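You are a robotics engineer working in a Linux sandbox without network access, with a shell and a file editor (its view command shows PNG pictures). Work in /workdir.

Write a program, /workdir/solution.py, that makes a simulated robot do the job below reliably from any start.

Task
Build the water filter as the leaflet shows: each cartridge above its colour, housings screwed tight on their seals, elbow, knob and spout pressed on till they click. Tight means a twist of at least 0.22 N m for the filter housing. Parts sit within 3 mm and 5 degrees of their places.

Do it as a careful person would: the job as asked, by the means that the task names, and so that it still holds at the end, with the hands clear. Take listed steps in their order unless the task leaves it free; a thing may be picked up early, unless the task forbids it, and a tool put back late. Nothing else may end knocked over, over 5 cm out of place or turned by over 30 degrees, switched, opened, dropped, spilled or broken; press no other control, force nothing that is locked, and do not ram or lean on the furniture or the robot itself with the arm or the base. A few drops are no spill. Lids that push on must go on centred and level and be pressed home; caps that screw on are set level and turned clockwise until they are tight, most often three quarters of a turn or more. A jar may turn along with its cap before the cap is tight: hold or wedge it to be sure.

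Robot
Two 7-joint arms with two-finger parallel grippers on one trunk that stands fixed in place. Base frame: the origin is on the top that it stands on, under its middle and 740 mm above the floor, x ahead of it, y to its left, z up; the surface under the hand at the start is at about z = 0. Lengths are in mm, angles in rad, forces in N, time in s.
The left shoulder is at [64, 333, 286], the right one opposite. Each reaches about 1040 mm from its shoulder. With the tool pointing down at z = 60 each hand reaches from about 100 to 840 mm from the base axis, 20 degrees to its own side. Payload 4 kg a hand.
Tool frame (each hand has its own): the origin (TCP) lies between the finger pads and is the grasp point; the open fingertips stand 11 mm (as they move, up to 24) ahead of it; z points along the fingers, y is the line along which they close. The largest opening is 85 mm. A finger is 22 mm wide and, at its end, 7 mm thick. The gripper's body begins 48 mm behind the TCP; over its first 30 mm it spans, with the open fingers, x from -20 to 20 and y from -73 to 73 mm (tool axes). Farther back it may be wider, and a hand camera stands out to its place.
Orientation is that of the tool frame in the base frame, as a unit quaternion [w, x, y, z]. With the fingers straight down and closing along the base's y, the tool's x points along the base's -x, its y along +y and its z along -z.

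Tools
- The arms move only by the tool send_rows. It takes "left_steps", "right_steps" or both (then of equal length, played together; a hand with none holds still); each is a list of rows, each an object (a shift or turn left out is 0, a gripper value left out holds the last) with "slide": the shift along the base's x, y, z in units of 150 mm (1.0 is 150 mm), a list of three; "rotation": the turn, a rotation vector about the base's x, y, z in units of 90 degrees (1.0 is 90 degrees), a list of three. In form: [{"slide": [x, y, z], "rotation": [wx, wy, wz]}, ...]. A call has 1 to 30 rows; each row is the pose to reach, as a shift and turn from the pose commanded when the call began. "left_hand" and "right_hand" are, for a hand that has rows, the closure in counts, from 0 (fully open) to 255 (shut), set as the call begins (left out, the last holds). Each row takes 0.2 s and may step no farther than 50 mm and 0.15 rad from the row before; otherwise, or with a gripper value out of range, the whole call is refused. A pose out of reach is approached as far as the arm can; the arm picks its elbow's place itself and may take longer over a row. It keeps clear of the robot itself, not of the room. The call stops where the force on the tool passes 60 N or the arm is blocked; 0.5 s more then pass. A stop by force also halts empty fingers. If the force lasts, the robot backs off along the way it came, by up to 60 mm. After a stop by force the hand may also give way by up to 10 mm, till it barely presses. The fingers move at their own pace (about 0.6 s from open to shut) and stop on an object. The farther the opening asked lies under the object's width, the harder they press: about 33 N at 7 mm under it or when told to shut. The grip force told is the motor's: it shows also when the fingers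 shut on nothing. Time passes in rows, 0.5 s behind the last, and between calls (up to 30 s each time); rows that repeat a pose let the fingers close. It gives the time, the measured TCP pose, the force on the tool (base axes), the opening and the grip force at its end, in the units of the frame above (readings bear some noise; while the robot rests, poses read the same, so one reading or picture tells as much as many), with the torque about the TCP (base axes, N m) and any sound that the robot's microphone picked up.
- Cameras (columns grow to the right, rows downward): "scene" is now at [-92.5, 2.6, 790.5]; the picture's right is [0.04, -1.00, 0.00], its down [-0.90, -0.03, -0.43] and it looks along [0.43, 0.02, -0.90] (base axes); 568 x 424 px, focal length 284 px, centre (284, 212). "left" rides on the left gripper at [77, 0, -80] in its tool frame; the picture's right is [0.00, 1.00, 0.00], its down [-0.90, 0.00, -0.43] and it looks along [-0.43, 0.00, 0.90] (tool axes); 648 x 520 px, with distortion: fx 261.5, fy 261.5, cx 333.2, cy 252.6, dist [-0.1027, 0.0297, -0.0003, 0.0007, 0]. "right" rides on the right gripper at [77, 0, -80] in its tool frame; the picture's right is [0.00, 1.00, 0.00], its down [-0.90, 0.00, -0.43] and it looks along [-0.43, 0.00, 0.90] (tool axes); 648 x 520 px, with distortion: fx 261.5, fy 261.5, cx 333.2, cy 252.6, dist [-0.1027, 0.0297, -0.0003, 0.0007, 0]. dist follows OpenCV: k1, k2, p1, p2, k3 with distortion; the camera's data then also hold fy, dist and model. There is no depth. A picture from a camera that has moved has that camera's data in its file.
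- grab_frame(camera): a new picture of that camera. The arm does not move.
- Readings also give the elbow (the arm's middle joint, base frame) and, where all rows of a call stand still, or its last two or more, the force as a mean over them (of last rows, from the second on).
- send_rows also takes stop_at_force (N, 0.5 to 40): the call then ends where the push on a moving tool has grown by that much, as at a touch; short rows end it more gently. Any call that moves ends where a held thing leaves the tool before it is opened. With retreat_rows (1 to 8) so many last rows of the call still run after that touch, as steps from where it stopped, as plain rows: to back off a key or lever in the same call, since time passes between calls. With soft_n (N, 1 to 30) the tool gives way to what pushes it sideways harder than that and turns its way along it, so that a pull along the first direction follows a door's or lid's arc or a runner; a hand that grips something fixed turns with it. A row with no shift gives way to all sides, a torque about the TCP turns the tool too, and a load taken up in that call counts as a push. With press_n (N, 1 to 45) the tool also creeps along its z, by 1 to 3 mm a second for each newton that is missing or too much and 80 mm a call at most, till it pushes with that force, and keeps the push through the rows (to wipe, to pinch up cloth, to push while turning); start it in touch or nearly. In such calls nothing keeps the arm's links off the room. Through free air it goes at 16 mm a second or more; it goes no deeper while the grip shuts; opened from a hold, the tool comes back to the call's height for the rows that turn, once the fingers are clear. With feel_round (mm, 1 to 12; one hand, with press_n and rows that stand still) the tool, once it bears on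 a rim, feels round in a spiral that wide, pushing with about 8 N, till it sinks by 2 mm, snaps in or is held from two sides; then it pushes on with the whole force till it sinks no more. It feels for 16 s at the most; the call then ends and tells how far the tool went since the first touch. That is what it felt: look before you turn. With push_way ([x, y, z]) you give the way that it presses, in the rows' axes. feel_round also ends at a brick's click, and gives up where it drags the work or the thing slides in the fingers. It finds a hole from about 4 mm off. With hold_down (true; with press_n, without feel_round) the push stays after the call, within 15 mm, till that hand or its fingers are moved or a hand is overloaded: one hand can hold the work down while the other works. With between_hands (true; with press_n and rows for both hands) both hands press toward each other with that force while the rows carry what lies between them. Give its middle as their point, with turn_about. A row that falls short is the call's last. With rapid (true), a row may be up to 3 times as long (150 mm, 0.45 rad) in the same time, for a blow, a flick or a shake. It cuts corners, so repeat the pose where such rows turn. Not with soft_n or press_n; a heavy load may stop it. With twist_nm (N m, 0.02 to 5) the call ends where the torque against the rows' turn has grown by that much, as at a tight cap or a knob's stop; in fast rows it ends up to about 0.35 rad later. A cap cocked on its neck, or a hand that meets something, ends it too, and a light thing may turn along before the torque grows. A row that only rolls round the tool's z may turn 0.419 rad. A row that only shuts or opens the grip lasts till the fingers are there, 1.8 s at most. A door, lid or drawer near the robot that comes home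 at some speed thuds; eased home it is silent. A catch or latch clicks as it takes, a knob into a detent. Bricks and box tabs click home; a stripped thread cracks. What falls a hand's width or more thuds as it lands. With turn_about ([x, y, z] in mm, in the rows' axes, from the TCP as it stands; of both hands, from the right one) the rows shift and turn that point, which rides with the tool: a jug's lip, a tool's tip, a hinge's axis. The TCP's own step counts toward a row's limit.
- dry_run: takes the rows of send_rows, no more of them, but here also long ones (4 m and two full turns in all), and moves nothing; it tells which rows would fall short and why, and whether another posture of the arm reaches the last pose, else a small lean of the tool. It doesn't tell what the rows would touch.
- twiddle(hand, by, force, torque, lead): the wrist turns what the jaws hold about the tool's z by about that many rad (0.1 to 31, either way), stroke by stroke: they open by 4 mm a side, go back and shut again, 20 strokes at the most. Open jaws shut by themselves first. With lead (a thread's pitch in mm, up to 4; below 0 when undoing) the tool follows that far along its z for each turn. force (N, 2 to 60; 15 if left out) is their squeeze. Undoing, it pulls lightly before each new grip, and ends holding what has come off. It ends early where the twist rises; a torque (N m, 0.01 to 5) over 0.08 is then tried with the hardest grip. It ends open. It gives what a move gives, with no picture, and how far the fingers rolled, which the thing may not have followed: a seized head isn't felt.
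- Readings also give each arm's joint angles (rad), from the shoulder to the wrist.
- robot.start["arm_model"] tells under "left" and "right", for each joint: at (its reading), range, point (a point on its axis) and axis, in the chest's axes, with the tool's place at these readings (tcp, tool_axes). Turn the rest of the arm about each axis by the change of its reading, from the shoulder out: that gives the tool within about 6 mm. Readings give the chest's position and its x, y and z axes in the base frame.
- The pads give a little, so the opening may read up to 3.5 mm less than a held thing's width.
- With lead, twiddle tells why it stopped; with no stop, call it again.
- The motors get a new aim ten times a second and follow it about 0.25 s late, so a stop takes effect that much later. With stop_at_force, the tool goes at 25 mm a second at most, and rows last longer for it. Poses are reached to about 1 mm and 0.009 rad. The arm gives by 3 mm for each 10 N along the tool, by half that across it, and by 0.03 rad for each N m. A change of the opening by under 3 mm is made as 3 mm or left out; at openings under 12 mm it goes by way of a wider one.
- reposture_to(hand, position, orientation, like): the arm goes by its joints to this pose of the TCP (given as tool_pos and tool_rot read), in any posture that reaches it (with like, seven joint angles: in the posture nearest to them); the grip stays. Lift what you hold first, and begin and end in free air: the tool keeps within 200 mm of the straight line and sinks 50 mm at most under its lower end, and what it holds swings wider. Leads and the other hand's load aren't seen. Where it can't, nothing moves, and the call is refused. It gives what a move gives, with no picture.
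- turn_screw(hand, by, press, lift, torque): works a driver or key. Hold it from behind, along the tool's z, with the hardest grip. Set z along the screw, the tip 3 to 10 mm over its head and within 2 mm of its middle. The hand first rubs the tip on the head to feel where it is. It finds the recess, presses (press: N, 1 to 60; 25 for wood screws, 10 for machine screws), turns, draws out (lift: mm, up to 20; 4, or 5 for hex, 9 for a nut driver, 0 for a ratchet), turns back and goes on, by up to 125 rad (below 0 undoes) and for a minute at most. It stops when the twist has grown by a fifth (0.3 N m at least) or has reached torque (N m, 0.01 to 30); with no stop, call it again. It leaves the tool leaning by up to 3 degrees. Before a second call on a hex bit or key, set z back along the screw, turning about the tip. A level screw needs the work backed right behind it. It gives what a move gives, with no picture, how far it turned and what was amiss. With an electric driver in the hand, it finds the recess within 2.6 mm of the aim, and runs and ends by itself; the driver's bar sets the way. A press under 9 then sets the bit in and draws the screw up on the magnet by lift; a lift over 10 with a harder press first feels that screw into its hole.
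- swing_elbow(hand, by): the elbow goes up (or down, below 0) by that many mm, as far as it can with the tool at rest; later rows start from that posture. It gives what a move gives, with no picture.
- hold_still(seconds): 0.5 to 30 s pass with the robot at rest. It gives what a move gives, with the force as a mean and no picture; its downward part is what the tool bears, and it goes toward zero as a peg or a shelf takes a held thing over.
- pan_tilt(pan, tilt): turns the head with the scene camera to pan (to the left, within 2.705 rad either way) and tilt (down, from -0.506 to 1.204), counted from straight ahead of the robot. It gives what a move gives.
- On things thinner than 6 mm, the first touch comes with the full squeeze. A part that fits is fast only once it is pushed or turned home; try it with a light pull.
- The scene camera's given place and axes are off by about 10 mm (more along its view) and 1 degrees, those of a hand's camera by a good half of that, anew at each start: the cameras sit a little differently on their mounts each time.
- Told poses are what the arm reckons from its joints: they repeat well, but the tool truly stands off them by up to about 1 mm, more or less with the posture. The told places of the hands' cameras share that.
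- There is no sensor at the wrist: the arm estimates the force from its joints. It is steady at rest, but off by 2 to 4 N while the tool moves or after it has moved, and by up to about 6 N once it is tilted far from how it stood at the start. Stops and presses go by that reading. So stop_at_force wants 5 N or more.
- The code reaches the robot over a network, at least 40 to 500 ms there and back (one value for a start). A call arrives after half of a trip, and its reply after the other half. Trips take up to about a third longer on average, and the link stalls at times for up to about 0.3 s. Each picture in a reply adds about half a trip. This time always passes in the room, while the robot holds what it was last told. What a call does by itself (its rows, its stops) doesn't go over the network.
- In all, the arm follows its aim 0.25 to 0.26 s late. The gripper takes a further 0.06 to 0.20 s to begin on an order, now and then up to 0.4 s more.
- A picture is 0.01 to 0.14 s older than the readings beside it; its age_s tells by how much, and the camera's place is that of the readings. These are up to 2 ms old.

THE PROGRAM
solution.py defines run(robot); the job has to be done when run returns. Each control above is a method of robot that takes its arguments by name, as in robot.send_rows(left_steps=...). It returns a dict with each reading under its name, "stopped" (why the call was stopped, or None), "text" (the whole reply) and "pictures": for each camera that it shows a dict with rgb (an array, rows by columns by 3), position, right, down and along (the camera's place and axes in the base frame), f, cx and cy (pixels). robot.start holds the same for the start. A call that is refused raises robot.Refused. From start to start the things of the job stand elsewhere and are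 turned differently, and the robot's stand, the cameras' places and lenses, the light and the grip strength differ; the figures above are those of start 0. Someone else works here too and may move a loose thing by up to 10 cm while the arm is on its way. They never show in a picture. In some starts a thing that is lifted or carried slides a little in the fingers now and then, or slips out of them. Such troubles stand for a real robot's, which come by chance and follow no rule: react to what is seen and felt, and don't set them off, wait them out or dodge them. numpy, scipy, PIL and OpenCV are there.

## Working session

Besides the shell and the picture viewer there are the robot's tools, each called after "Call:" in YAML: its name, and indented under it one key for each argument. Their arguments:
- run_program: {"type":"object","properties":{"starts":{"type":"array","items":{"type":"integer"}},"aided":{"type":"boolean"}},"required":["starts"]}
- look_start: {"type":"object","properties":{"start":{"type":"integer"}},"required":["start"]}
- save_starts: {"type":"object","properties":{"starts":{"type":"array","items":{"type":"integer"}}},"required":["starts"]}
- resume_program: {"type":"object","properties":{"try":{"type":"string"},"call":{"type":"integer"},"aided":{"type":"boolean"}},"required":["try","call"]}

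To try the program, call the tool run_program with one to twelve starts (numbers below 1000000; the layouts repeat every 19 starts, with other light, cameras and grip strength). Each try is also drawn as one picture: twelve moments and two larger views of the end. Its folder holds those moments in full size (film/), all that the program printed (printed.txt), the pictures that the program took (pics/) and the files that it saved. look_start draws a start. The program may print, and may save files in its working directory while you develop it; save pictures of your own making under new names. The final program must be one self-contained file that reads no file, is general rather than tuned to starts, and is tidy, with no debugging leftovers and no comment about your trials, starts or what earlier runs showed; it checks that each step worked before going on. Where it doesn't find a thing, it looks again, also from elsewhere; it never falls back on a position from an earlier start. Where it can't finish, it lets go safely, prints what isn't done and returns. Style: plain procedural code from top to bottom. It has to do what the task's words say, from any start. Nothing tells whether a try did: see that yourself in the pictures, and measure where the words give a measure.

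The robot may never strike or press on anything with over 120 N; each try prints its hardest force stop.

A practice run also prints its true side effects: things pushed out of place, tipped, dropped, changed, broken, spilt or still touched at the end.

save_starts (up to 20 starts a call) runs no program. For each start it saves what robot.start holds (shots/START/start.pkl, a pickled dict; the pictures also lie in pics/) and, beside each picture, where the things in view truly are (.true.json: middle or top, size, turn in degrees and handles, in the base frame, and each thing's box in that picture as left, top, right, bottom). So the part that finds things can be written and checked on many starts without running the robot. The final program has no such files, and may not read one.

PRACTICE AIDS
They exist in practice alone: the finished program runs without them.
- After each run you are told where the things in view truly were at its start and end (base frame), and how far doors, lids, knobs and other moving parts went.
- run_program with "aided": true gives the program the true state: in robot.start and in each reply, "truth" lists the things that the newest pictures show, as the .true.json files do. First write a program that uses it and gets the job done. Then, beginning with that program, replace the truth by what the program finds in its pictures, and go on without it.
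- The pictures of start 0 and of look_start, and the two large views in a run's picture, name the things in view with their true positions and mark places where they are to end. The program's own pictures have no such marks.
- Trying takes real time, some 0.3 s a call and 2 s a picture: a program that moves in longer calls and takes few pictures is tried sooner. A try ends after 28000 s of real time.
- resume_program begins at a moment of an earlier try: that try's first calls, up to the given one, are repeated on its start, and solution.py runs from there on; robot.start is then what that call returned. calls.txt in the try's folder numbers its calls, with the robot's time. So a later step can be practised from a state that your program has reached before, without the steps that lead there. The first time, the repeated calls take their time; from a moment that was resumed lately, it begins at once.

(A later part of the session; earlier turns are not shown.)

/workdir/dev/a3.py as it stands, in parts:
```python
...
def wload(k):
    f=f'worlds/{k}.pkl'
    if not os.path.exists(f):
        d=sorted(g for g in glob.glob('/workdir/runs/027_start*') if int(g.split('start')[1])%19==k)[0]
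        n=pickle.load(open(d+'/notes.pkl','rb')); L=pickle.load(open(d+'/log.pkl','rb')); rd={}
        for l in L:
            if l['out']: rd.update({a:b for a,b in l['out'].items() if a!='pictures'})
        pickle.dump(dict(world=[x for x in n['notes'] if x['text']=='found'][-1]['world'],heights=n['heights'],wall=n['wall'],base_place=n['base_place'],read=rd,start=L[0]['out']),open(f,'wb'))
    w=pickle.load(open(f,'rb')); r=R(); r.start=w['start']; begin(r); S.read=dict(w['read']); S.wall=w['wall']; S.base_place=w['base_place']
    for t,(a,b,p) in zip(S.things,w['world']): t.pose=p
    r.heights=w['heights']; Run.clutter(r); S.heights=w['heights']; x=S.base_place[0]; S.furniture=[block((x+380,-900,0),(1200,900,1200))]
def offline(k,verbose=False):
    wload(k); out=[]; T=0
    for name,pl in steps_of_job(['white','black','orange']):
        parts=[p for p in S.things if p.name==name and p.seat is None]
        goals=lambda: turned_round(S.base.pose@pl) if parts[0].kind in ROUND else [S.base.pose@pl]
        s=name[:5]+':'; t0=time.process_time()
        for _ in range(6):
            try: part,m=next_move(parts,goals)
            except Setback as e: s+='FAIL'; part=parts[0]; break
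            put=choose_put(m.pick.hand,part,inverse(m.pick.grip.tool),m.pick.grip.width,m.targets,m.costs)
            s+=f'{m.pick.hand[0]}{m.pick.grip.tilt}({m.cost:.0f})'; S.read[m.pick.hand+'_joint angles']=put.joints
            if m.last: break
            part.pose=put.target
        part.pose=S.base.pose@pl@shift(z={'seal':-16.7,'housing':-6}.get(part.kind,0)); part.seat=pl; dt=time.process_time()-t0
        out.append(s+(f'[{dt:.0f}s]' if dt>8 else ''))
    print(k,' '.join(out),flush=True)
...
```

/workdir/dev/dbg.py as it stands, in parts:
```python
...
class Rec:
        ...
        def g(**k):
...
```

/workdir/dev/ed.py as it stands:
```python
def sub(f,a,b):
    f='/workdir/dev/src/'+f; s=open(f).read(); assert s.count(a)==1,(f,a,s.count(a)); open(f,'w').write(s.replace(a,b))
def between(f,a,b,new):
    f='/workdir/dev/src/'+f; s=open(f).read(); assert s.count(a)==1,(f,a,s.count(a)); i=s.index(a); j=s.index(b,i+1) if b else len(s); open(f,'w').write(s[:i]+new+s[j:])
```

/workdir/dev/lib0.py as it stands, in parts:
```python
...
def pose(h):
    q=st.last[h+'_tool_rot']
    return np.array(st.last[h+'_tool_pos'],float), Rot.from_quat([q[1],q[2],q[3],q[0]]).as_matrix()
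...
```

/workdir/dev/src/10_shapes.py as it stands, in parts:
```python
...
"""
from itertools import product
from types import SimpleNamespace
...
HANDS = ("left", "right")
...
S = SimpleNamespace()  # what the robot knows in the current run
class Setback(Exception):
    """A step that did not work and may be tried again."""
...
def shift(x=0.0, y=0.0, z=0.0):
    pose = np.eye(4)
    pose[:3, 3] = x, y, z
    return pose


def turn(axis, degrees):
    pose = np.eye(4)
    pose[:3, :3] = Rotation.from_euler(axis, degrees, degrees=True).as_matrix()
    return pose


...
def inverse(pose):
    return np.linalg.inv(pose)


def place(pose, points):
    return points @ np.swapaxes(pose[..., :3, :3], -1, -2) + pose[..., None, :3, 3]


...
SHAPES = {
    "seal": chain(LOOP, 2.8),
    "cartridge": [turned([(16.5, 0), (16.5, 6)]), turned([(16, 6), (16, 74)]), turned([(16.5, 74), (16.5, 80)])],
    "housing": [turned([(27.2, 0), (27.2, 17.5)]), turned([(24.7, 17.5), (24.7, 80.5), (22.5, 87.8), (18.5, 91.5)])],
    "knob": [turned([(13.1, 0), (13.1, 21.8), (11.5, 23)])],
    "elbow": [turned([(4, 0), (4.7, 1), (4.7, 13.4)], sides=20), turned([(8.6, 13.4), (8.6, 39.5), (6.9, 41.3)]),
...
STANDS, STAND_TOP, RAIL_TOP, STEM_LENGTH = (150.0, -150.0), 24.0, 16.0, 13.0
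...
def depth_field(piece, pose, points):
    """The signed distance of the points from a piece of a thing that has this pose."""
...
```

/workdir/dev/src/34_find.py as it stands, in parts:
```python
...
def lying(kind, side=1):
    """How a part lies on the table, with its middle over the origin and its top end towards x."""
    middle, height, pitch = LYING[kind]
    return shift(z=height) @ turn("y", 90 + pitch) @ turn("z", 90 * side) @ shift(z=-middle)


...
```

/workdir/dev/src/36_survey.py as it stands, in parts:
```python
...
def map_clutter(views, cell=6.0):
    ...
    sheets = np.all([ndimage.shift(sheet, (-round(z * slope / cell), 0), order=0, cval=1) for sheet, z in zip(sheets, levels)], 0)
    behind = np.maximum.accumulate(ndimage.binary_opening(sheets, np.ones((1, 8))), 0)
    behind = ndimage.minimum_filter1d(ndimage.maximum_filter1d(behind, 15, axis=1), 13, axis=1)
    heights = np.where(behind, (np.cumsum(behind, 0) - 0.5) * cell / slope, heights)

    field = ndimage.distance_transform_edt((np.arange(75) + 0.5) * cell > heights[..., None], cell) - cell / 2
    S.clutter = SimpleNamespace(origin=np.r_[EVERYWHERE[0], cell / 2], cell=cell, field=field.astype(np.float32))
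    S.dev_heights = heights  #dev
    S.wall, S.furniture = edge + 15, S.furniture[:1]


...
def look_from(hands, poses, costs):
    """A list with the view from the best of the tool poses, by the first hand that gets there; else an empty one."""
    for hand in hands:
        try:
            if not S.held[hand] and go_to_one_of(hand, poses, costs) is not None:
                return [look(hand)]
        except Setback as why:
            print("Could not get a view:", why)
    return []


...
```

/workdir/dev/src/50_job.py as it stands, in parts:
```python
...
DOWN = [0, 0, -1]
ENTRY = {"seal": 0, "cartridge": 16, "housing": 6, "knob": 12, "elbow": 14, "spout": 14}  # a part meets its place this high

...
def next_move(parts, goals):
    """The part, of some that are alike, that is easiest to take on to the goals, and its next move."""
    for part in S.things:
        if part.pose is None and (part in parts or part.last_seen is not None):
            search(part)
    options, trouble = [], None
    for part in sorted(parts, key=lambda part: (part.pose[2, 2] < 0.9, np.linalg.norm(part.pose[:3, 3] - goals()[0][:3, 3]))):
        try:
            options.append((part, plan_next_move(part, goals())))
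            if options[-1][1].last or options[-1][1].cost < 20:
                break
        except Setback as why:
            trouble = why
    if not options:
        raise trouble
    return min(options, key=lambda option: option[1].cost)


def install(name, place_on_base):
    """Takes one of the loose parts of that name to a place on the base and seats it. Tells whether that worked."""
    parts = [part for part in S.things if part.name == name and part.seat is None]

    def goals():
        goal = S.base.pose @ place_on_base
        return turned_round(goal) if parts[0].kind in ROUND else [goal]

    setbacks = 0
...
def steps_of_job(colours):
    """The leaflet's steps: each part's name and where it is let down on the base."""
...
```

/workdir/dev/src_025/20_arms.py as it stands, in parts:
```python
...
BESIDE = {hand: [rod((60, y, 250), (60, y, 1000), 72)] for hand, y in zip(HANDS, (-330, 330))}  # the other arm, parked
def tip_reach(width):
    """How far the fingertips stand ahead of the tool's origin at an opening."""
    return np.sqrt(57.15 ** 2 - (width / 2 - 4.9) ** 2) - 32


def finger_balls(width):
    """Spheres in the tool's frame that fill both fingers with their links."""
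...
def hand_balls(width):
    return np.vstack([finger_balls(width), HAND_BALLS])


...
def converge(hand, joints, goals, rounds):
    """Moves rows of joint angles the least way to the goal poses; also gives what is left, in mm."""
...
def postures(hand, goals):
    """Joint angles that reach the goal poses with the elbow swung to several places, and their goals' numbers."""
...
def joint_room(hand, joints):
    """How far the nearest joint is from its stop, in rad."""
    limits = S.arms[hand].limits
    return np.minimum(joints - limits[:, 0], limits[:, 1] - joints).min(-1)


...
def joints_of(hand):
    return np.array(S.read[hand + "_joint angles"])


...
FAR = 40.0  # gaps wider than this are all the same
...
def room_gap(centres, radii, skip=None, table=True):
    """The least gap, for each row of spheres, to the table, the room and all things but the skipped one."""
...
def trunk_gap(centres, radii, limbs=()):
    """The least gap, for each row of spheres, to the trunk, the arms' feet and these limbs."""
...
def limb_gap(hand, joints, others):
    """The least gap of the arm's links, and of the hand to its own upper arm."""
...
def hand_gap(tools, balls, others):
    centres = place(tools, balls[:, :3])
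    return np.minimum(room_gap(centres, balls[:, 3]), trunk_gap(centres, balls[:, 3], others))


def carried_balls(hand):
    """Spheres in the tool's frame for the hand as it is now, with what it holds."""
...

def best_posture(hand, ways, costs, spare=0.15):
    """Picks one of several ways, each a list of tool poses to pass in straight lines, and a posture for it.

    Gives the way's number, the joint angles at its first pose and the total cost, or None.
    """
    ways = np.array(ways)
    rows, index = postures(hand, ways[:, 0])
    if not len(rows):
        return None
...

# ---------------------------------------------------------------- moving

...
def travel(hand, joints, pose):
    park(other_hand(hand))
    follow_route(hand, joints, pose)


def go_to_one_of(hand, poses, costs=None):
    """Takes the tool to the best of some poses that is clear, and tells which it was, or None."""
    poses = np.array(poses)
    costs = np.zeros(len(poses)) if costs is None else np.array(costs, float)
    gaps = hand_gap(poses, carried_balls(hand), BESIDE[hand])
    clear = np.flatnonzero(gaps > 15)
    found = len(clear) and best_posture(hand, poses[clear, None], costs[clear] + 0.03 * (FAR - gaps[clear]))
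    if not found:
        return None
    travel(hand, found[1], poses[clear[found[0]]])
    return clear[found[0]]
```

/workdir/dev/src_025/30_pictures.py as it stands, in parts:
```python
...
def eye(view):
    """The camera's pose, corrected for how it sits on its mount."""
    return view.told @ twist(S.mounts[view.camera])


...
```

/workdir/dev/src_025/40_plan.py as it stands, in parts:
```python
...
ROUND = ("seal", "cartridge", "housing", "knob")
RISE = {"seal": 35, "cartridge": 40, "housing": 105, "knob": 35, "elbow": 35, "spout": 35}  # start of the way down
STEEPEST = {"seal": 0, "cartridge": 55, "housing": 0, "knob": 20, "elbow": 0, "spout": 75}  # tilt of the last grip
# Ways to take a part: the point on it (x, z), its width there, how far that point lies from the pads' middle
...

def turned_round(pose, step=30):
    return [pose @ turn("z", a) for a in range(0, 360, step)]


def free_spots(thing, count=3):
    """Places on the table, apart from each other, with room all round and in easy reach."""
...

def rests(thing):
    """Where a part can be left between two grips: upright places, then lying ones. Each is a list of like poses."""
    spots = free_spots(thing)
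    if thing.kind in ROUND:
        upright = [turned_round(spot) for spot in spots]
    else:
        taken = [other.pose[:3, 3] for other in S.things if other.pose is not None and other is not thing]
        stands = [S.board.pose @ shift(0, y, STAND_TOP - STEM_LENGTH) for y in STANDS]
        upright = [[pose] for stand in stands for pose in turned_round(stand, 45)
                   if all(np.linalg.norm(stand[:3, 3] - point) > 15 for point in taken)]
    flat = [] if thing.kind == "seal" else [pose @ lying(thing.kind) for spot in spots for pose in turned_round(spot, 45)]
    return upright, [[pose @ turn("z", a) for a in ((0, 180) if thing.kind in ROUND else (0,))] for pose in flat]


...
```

View /workdir/v.png

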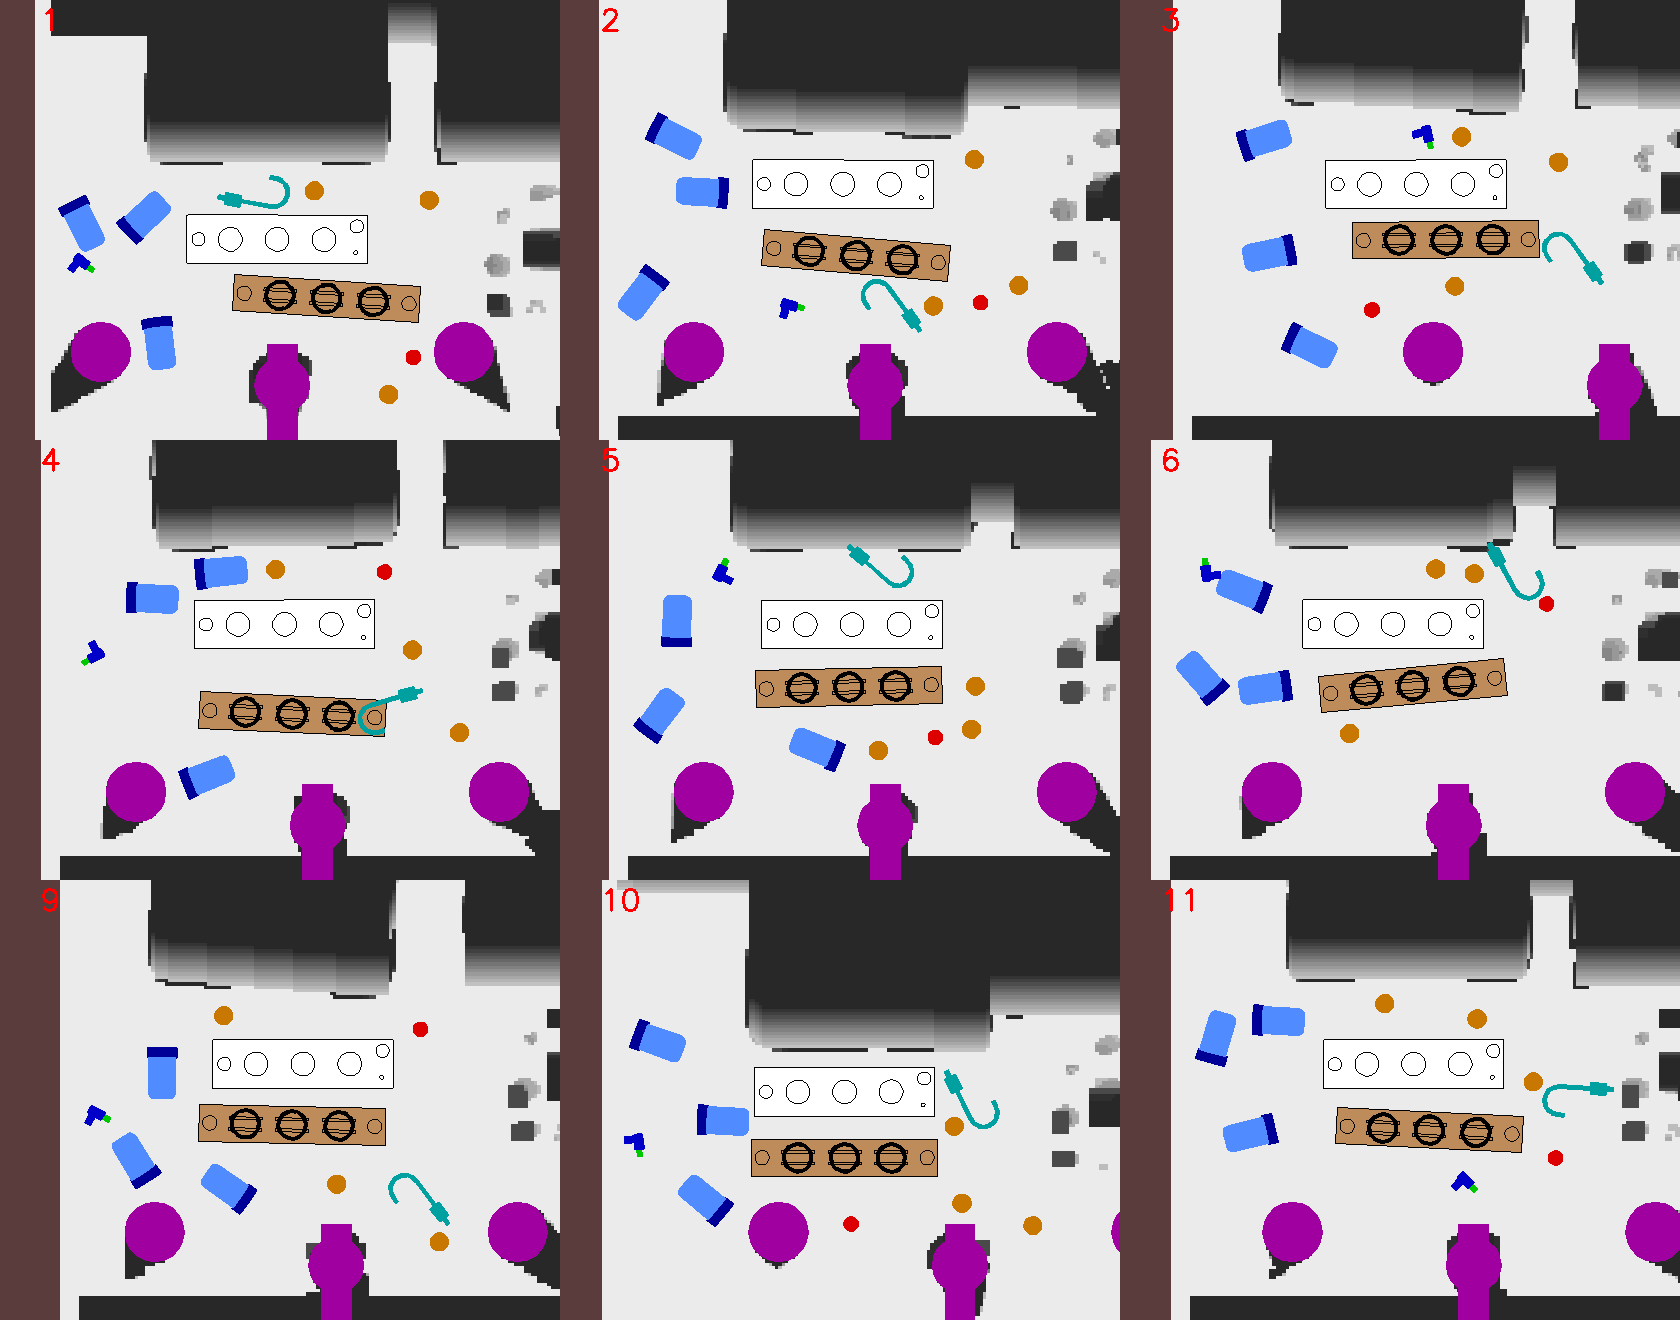

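```bash
cd /workdir/dev; python - <<'E'
from ed import *
sub('10_shapes.py','from itertools','from functools import cache\nfrom itertools')
between('20_arms.py','def best_posture(','# ---------------------------------------------------------------- moving','''def rank_ways(hand, ways, costs):
    """Of several ways, each a list of tool poses to pass in straight lines, those that the arm can take, the best first.

    Each comes as its total cost, its number and the joint angles at its first pose.
    """
    if not len(ways):
        return []
    ways = np.array(ways)
    rows, index = postures(hand, ways[:, 0])
    now, room, gap, bent = rows, joint_room(hand, rows), np.full(len(rows), FAR), np.abs(rows[:, 5])
    for leg in range(ways.shape[1]):
        for k in (1 / 3, 2 / 3, 1) if leg and len(rows) else ():
            now, left = converge(hand, now, ways[index, leg - 1] * (1 - k) + ways[index, leg] * k, 2)
            room = np.minimum(room, np.where(left < 2, joint_room(hand, now), -1))
            bent = np.minimum(bent, np.abs(now[:, 5]))
        keep = room > 0.1
        if keep.any():
            gap[keep] = np.minimum(gap[keep], limb_gap(hand, now[keep], BESIDE[hand]))
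        rows, now, index, room, gap, bent = (v[keep & (gap > 8)] for v in (rows, now, index, room, gap, bent))
    score = (np.array(costs, float)[index] + 6 * np.maximum(0.45 - room, 0) + 0.08 * np.maximum(30 - gap, 0)
             + 5 * np.maximum(0.4 - bent, 0) + 1.5 * np.maximum(0.7 - now[:, 3], 0)
             + 0.25 * np.linalg.norm(rows - joints_of(hand), axis=1) + 0.5 * np.abs(rows[:, 1]))
    order = np.argsort(score)
    return [(score[k], index[k], rows[k]) for k in order[np.sort(np.unique(index[order], return_index=True)[1])]]


''')
between('20_arms.py','def go_to_one_of(',None,'''def go_to_one_of(hand, poses, costs):
    """Takes the tool to the best of some poses that is clear, and tells whether there was one."""
    poses = np.array(poses)
    gaps = hand_gap(poses, carried_balls(hand), BESIDE[hand])
    poses, costs = poses[gaps > 15], (costs + 0.03 * (FAR - gaps))[gaps > 15]
    for _, index, joints in rank_ways(hand, poses[:, None], costs):
        travel(hand, joints, poses[index])
        return True
    return False


''')
sub('36_survey.py','go_to_one_of(hand, poses, costs) is not None','go_to_one_of(hand, poses, costs)')
sub('36_survey.py','edge + 15,','edge + 22,')
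between('40_plan.py','STEEPEST =','def turned_round','''STEEPEST = {"seal": 10, "cartridge": 55, "housing": 0, "knob": 45, "elbow": 45, "spout": 75}  # tilt of the last grip
# Ways to take a part: the frame of the pinch, the width there, how far the pinch lies behind the fingertips, how far
# a slanting hand is set aside, the fingers' tilts from the frame's z, the hand's turns round that axis, and a cost.
ALL_ROUND, FINELY, ACROSS, ASKEW = range(0, 360, 30), range(0, 360, 15), (90, 270), (75, 90, 105, 255, 270, 285)
TAKES = {
    "seal": [(shift(z=2.5), 5, 2.2, 0, (0,), ALL_ROUND, 0), (shift(z=2.5), 5, 4.2, 0, (10,), ALL_ROUND, 4)],
    "cartridge": [(shift(z=68), 33, 14, 0, (0, 20), ALL_ROUND, 0), (shift(z=60), 33, 12, 0, (40, 55, 70, 90), FINELY, 0),
                  (shift(z=40), 33, 12, 0, (90, 110, 130), FINELY, 1)],
    "housing": [(shift(z=76), 49, 13, 0, (0,), ALL_ROUND, 0), (shift(z=62), 49, 13, 0, (35, 45, 60, 75), FINELY, 0),
                (shift(z=48), 49, 13, 0, (90, 105, 120, 135), FINELY, 0)],
    "knob": [(shift(z=14), 26, 8, 0, (0, 20), ALL_ROUND, 0), (shift(z=13), 26, 7, 3, (32, 45, 60), ALL_ROUND, 0.5),
             (shift(z=12), 26, 8, 3, (90, 115, 135), ALL_ROUND, 1)],
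    "elbow": [(shift(8.75, 0, 32.5), 34.5, 12, 0, (0, 15), ACROSS, 0), (shift(z=30), 17, 10, 0, (0,), (0, 180), 0.5),
              (shift(8.75, 0, 32.5), 34.5, 8, 8.5, (30, 45, 65, 90, 115, 135), ACROSS, 0.3),
              (shift(z=20.6) @ turn("y", 90), 41.3, 8, 6, (50, 70, 90, 110, 130), ACROSS, 1.5)],
    "spout": [(shift(z=28), 22, 9, 5.5, (45, 60, 75, 90, 105, 120, 135), ASKEW, 0),
              (shift(z=30), 22, 8, 0, (50, 70), (0, 30, 60, 120, 150, 210, 240, 300, 330), 1)],
}


def back(tools, distance):
    return tools @ shift(z=-distance)


def lowest(tools, balls):
    return (place(tools, balls[:, :3])[..., 2] - balls[:, 3]).min(-1)


@cache
def grips_of(kind):
    """For each way to take a part, its grips. Those of one family differ only by a turn round the part's axis."""
    lists = []
    for frame, width, bite, aside, tilts, turns, cost in TAKES[kind]:
        grips, bulk = [], hand_balls(width + 9)
        bulk = bulk[bulk[:, 2] < -15]
        for tilt, flip, a in product(tilts, (0, 180), turns):
            tool = (frame @ turn("z", a) @ shift(y=22.5 * (kind == "seal")) @ turn("y", 180 - tilt)
                    @ shift(aside * np.cos(np.radians(tilt)), 0, bite - tip_reach(width)) @ turn("z", flip))
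            centres = np.array([place(back(tool, distance), bulk[:, :3]) for distance in (0, 15, 30)])
            gap = min((depth_field(piece, np.eye(4), centres) - bulk[:, 3]).min() for piece in SHAPES[kind])
            if gap > 1 and (tilt or not flip or kind == "seal"):
                drop = max(0.3 - lowest(tool, finger_balls(width)), 0) * (kind == "seal")
                grips.append(SimpleNamespace(tool=tool, width=width, bite=bite, tilt=tilt, drop=drop, cost=cost + tilt / 45,
                                             family=(len(lists), tilt, flip, a * (kind not in ROUND))))
        lists.append(grips)
    return lists


def grip_gap(hand, thing, tools, width, opening):
    """The least gap round the hand as it comes to these poses, or leaves them, with that opening."""
    if thing.kind == "seal":
        tools = shift(z=2) @ tools
    wide = hand_balls(opening)
    gap = np.where((lowest(tools, np.vstack([wide, finger_balls(width)])) > 1) & (tools[:, 2, 2] < 0.1), FAR, -1.0)
    for distance in (0, 20, 45):
        alive = np.flatnonzero(gap > 0)
        if len(alive):
            centres = place(back(tools[alive], distance), wide[:, :3])
            gap[alive] = np.minimum.reduce([gap[alive], room_gap(centres, wide[:, 3], thing, table=False),
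                                            trunk_gap(centres, wide[:, 3], BESIDE[hand])])
    return gap


def picks_of(thing, pose, steepest=180, lean=0.55):
    """The ways, cheapest first, in which a hand can take a part that rests at this pose."""
    picks = {}
    for grips, hand in product(grips_of(thing.kind), HANDS):
        grips = [grip for grip in grips if grip.tilt <= steepest and (pose[2] @ grip.tool[:, 2]) < 0.1
                 and abs(pose[2] @ grip.tool[:, 1]) < (lean if abs(pose[2, 2]) < 0.7 else 0.2)]
        if not grips:
            continue
        tools, width = pose @ np.array([grip.tool for grip in grips]), grips[0].width
        floor = lowest(tools, np.vstack([finger_balls(width + 15), finger_balls(width)]))
        shy = np.clip((1.3 - floor) / np.maximum(-tools[:, 2, 2], 0.1), 0, max(grips[0].bite - 4, 0))  # of the table
        tools[:, :3, 3] -= shy[:, None] * tools[:, :3, 2]
        costs, openings = np.full(len(grips), np.inf), np.zeros(len(grips))
        for spare, extra in ((13, 0),) if thing.kind == "seal" else ((24, 0), (15, 0.5), (9, 1.5)):
            gap = grip_gap(hand, thing, tools, width, width + spare)
            cost = np.where(gap > 1.5, extra + 0.3 * np.maximum(10 - gap, 0), np.inf)
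            openings[cost < costs] = width + spare
            costs = np.minimum(costs, cost)
        costs += [grip.cost for grip in grips] + 4 * np.abs(tools[:, 2, 1]) + 0.1 * shy
        clear = np.flatnonzero(np.isfinite(costs))
        for cost, index, joints in rank_ways(hand, [[back(t, 50), t, shift(z=50) @ t] for t in tools[clear]], costs[clear]):
            k = clear[index]
            picks.setdefault((hand, grips[k].family), SimpleNamespace(
                hand=hand, grip=grips[k], hold=back(grips[k].tool, shy[k]), opening=openings[k], joints=joints, cost=cost))
    return sorted(picks.values(), key=lambda pick: pick.cost)


def choose_put(hand, thing, in_hand, width, targets, costs):
    """The best of these target poses for a part that the hand holds in this way."""
    tools = np.array(targets) @ inverse(in_hand)
    gap = grip_gap(hand, thing, tools, width, width + 9)
    clear = np.flatnonzero(gap > 1.5)
    ways = [[shift(z=RISE[thing.kind]) @ t, t, back(t, 50)] for t in tools[clear]]
    for cost, index, joints in rank_ways(hand, ways, (costs + 0.3 * np.maximum(10 - gap, 0))[clear]):
        return SimpleNamespace(target=targets[clear[index]], joints=joints, cost=cost)
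    return None


def choose_move(thing, picks, targets, costs):
    """The cheapest way for one hand to take a part with one of these picks to one of the targets."""
    best = None
    for pick in picks:
        if best and pick.cost + min(costs) + 1 > best.cost:
            break
        put = choose_put(pick.hand, thing, inverse(shift(z=pick.grip.drop) @ pick.hold), pick.grip.width, targets, costs)
        if put and (not best or pick.cost + put.cost < best.cost):
            best = SimpleNamespace(pick=pick, targets=targets, costs=costs, cost=pick.cost + put.cost, last=False)
    return best


''')
between('40_plan.py','def rests(thing)',None,'''def rests(thing, pose):
    """Where a part can be left between two grips: upright places, then ones where it lies on the same side as at
    this pose. Each is a list of like poses."""
    spots = free_spots(thing)
    if thing.kind in ROUND:
        upright = [turned_round(spot) for spot in spots]
    else:
        taken = [other.pose[:3, 3] for other in S.things if other.pose is not None and other is not thing]
        stands = [S.board.pose @ shift(0, y, STAND_TOP - STEM_LENGTH) for y in STANDS]
        upright = [[turned] for stand in stands for turned in turned_round(stand, 45)
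                   if all(np.linalg.norm(stand[:3, 3] - point) > 15 for point in taken)]
    if thing.kind == "seal":
        return upright, []
    flat = [turned @ lying(thing.kind, 1 if pose[2, 1] * lying(thing.kind)[2, 1] > -0.5 else -1)
            for spot in spots for turned in turned_round(spot, 45)]
    return upright, [turned_round(rest, 180 if thing.kind in ROUND else 360) for rest in flat]


def plan_next_move(thing, goals):
    """The first move on the cheapest way to one of the goals, by way of up to three resting places; or None."""
    picks = picks_of(thing, thing.pose)
    targets, costs, steepest = goals, np.zeros(len(goals)), STEEPEST[thing.kind]
    best = choose_move(thing, [pick for pick in picks if pick.grip.tilt <= steepest], targets, costs)
    if best:
        best.last = True
    upright, flat = rests(thing, thing.pose)
    for level, places in enumerate((upright + flat * (thing.kind == "spout"), flat, upright + flat), 1):
        if not picks or best and best.cost < picks[0].cost + 8 * level:
            break
        onward = []
        for poses in sorted(places, key=lambda poses: S.dice.random())[:24]:
            move = len(onward) < 6 and choose_move(thing, picks_of(thing, poses[0], steepest, 0.2)[:8], targets, costs)
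            if move:
                onward.append((poses, move.cost + 5))
        if onward:
            targets = [pose for poses, _ in onward for pose in poses]
            costs, steepest = np.array([cost for poses, cost in onward for _ in poses]), 90
            move = choose_move(thing, picks, targets, costs)
            best = move if move and (not best or move.cost < best.cost) else best
    return best


''')
between('50_job.py','    options, trouble = [], None','def install','''    options = []
    for part in sorted(parts, key=lambda part: (part.pose[2, 2] < 0.9, np.linalg.norm(part.pose[:3, 3] - goals()[0][:3, 3]))):
        move = plan_next_move(part, goals())
        if move:
            options.append((part, move))
            if move.last or move.cost < 20:
                break
    if not options:
        raise Setback(f"no grip found for the {parts[0].name}")
    return min(options, key=lambda option: option[1].cost)


''')
s=open('a3.py').read().replace("inverse(m.pick.grip.tool)","inverse(shift(z=m.pick.grip.drop)@m.pick.hold)").replace("S.wall=w['wall']","S.wall=w['wall']+7"); open('a3.py','w').write(s)
E
python - <<'E'
exec(open('/workdir/dev/a3.py').read().split("if __name__")[0])
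wload(1); print(S.arms['left'].limits)
for k in TAKES: print(k,[len(g) for g in grips_of(k)],[round(g[0].drop,1) for g in grips_of(k)])
print(sorted({(g.family[1:]) for g in grips_of('spout')[0] if g.family[3] in(90,270)}))
E
(timeout 560 python a3.py 1 2 3 4 5 6 & timeout 560 python a3.py 10 11 12 13 14 16; wait) | sort -n
```

```text
[[-3.05  3.05]
 [-2.2   2.2 ]
 [-3.05  3.05]
 [ 0.03  2.53]
 [-3.05  3.05]
 [-2.04  2.04]
 [-3.05  3.05]]
seal [24, 24] [0, np.float64(3.8)]
cartridge [36, 192, 144] [0, 0, 0]
housing [12, 192, 192] [0, 0, 0]
knob [36, 72, 72] [0, np.float64(0.0), np.float64(0.0)]
elbow [6, 2, 24, 20] [0, 0, 0, np.float64(0.0)]
spout [84, 32] [0, 0]
[(45, 0, 90), (45, 0, 270), (45, 180, 90), (45, 180, 270), (60, 0, 90), (60, 0, 270), (60, 180, 90), (60, 180, 270), (75, 0, 90), (75, 0, 270), (75, 180, 90), (75, 180, 270), (90, 0, 90), (90, 0, 270), (90, 180, 90), (90, 180, 270), (105, 0, 90), (105, 0, 270), (105, 180, 90), (105, 180, 270), (120, 0, 90), (120, 0, 270), (120, 180, 90), (120, 180, 270), (135, 0, 90), (135, 0, 270), (135, 180, 90), (135, 180, 270)]
1 seal:r0(6) seal:l0(6) seal:l0(5) white:l20(2) black:l0(1) orang:l20(1) housi:r90(19)r35(11)l0(2)[10s] housi:r60(11)l0(1) housi:r75(12)r0(2) knob:l20(2) elbow:FAIL[18s] spout:FAIL
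2 seal:r0(6) seal:r0(5) seal:l0(6) white:l20(2) black:r0(1) orang:l0(1) housi:l75(13)l0(2) housi:r60(9)l0(1) housi:r120(20)r60(10)l0(1)[11s] knob:l0(1) elbow:r90(23)l65(21)r45(13)l0(3)[36s] spout:r60(8)
3 seal:r0(13)r0(13)l0(4) seal:l0(4) seal:FAIL white:r40(3) black:r20(2) orang:l0(2) housi:l75(15)l0(2) housi:l105(19)r60(10)l0(2)[10s] housi:l120(20)r60(9)l0(2)[9s] knob:l32(5) elbow:l90(27)r45(14)l30(4)[30s] spout:l45(5)
4 seal:r0(6) seal:r0(5) seal:l0(6) white:l20(1) black:l0(1) orang:l0(1) housi:r60(10)l0(1) housi:l35(8)l0(1) housi:FAIL knob:l20(2) elbow:l45(11)r0(2) spout:r45(6)
5 seal:r0(6) seal:r0(5) seal:r0(5) white:r20(2) black:l0(1) orang:l0(1) housi:l45(9)l0(1) housi:r75(11)l0(2) housi:r45(9)l0(1) knob:l0(1) elbow:l90(22)r45(12)r0(2)[15s] spout:FAIL
6 seal:r0(6) seal:r0(5) seal:r0(5) white:r20(2) black:r20(1) orang:r0(1) housi:l75(14)r0(1) housi:l90(17)l75(14)r0(1)[10s] housi:r45(9)l0(1) knob:l0(1) elbow:l90(21)r45(13)r0(3)[13s] spout:FAIL
10 seal:r0(6) seal:r0(6) seal:r0(5) white:r20(2) black:r40(2) orang:r0(1) housi:r60(12)r0(2) housi:l60(16)l0(4) housi:r45(9)l0(1) knob:r20(2) elbow:l90(31)r30(18)l15(4)[29s] spout:l45(8)
11 seal:r0(6) seal:r0(5) seal:r0(5) white:r0(1) black:r0(1) orang:r0(1) housi:r120(19)r35(11)r0(1)[13s] housi:r45(9)r0(1) housi:l60(9)r0(1) knob:l0(2) elbow:r45(13)r0(2) spout:r45(6)
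12 seal:r0(14)r0(13)l0(9) seal:r0(3) seal:r0(3) white:l0(2) black:r0(1) orang:l40(2) housi:l60(12)l0(2)[12s] housi:l120(20)l45(9)l0(2)[12s] housi:l35(8)l0(1) knob:r20(3) elbow:l115(24)r45(14)l30(3)[21s] spout:r90(13)r45(5)
13 seal:r0(6) seal:r0(5) seal:r0(5) white:r20(2) black:l20(2) orang:l20(2) housi:r35(14)l0(2) housi:l75(11)l0(2) housi:l45(9)l0(1) knob:l0(1) elbow:l90(25)l45(12)r0(2)[22s] spout:FAIL
14 seal:r0(14)r0(13)l0(9) seal:r0(3) seal:r0(3) white:l0(2) black:r0(1) orang:r0(1) housi:l75(14)l0(3) housi:l120(19)l45(9)r0(2)[10s] housi:l45(9)l0(1) knob:l20(2) elbow:r115(26)r65(16)l30(5)[26s] spout:r45(7)
16 seal:r0(13)r0(13)l0(4) seal:l0(4) seal:FAIL white:r40(2) black:l20(2) orang:l0(2) housi:l105(18)l60(13)l0(3)[8s] housi:r45(9)l0(2) housi:l90(19)r60(10)l0(1) knob:r0(2) elbow:l115(27)r45(13)l30(3)[19s] spout:r60(13)r45(4)
```

```bash
cd /workdir/dev; python - <<'E'
from ed import *
sub('40_plan.py','''    "seal": [(shift(z=2.5), 5, 2.2, 0, (0,), ALL_ROUND, 0), (shift(z=2.5), 5, 4.2, 0, (10,), ALL_ROUND, 4)],''','''    "seal": [(shift(0, 20, 2.5) @ turn("x", -lean) @ shift(y=2.5), 5, 2.2, 0, (0,), ALL_ROUND, lean / 3) for lean in (0, 10)],''')
sub('40_plan.py','''            tool = (frame @ turn("z", a) @ shift(y=22.5 * (kind == "seal")) @ turn("y", 180 - tilt)
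                    @ shift(aside * np.cos(np.radians(tilt)), 0, bite - tip_reach(width)) @ turn("z", flip))
''','''            pinch = turn("z", a) @ frame if kind in ROUND else frame @ turn("z", a)
            tool = pinch @ turn("y", 180 - tilt) @ shift(aside * np.cos(np.radians(tilt)), 0, bite - tip_reach(width)) @ turn("z", flip)
''')
sub('40_plan.py','''                drop = max(0.3 - lowest(tool, finger_balls(width)), 0) * (kind == "seal")
''','')
sub('40_plan.py','drop=drop, ','')
sub('40_plan.py','inverse(shift(z=pick.grip.drop) @ pick.hold)','inverse(pick.hold)')
sub('40_plan.py','"seal": 10,','"seal": 0,')
sub('50_job.py','if move.last or move.cost < 20:','if move.last:')
s=open('a3.py').read().replace("shift(z=m.pick.grip.drop)@m.pick.hold","m.pick.hold").replace("            part.pose=put.target\n","            part.pose=put.target; parts=[part]\n"); open('a3.py','w').write(s)
E
cat > a5.py <<'E'
exec(open('a3.py').read().split("if __name__")[0])
def mount(n):
    for name,pl in steps_of_job(['white','black','orange'])[:n]:
        c=[p for p in S.things if p.name==name and p.seat is None and p is not KEEP]
        if c: part=c[0]; part.pose=S.base.pose@pl@shift(z={'seal':-16.7,'housing':-6}.get(part.kind,0)); part.seat=pl
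def summ(P): return [f'{p.hand[0]}{p.grip.family}{p.cost:.0f}' for p in P[:7]],len(P)
for k,name,idx in ((1,'elbow',0),(1,'spout',0),(5,'spout',0),(6,'spout',0),(13,'spout',0),(4,'housing',None),(3,'seal',None),(16,'seal',None)):
    for n in (0,6,11) if name!='seal' else (0,):
        wload(k); c=[t for t in S.things if t.name==name]
        KEEP=c[0] if idx==0 else max(c,key=lambda t:t.pose[0 if name=='housing' else 1,3]); mount(n)
        print(k,name,n,KEEP.pose[:3,3],*summ(picks_of(KEEP,KEEP.pose)))
E
python a5.py; python a4.py 7 8 12 13 14 15 16 17 18
```

```text
1 elbow 0 [207.88 343.78   9.22] ['r(3, 90, 180, 270)6', 'r(3, 90, 0, 270)7', 'r(3, 110, 180, 270)7', 'r(3, 110, 0, 270)8'] 4
1 elbow 6 [207.88 343.78   9.22] ['r(3, 90, 180, 270)6', 'r(3, 90, 0, 270)7', 'r(3, 110, 180, 270)7', 'r(3, 110, 0, 270)8'] 4
1 elbow 11 [207.88 343.78   9.22] ['r(3, 110, 180, 270)5', 'r(3, 110, 0, 270)6', 'r(3, 90, 180, 270)6', 'r(3, 90, 0, 270)6'] 4
1 spout 0 [341.75 116.57  13.77] [] 0
1 spout 6 [341.75 116.57  13.77] [] 0
1 spout 11 [341.75 116.57  13.77] [] 0
5 spout 0 [506.81  66.99  14.63] [] 0
5 spout 6 [506.81  66.99  14.63] [] 0
5 spout 11 [506.81  66.99  14.63] [] 0
6 spout 0 [511.31 -65.21  14.27] [] 0
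6 spout 6 [511.31 -65.21  14.27] [] 0
6 spout 11 [511.31 -65.21  14.27] [] 0
13 spout 0 [376.47 -39.24  13.29] [] 0
13 spout 6 [376.47 -39.24  13.29] [] 0
13 spout 11 [376.47 -39.24  13.29] [] 0
4 housing 0 [455.69 220.44  27.66] [] 0
4 housing 6 [455.69 220.44  27.66] [] 0
4 housing 11 [455.69 220.44  27.66] [] 0
3 seal 0 [263.49 391.93  16.  ] ['r(1, 0, 180, 0)8', 'r(1, 0, 0, 0)8', 'l(1, 0, 0, 0)8', 'l(1, 0, 180, 0)9'] 4
16 seal 0 [250.94 425.22  16.  ] ['l(1, 0, 0, 0)8', 'l(1, 0, 180, 0)9'] 2
```

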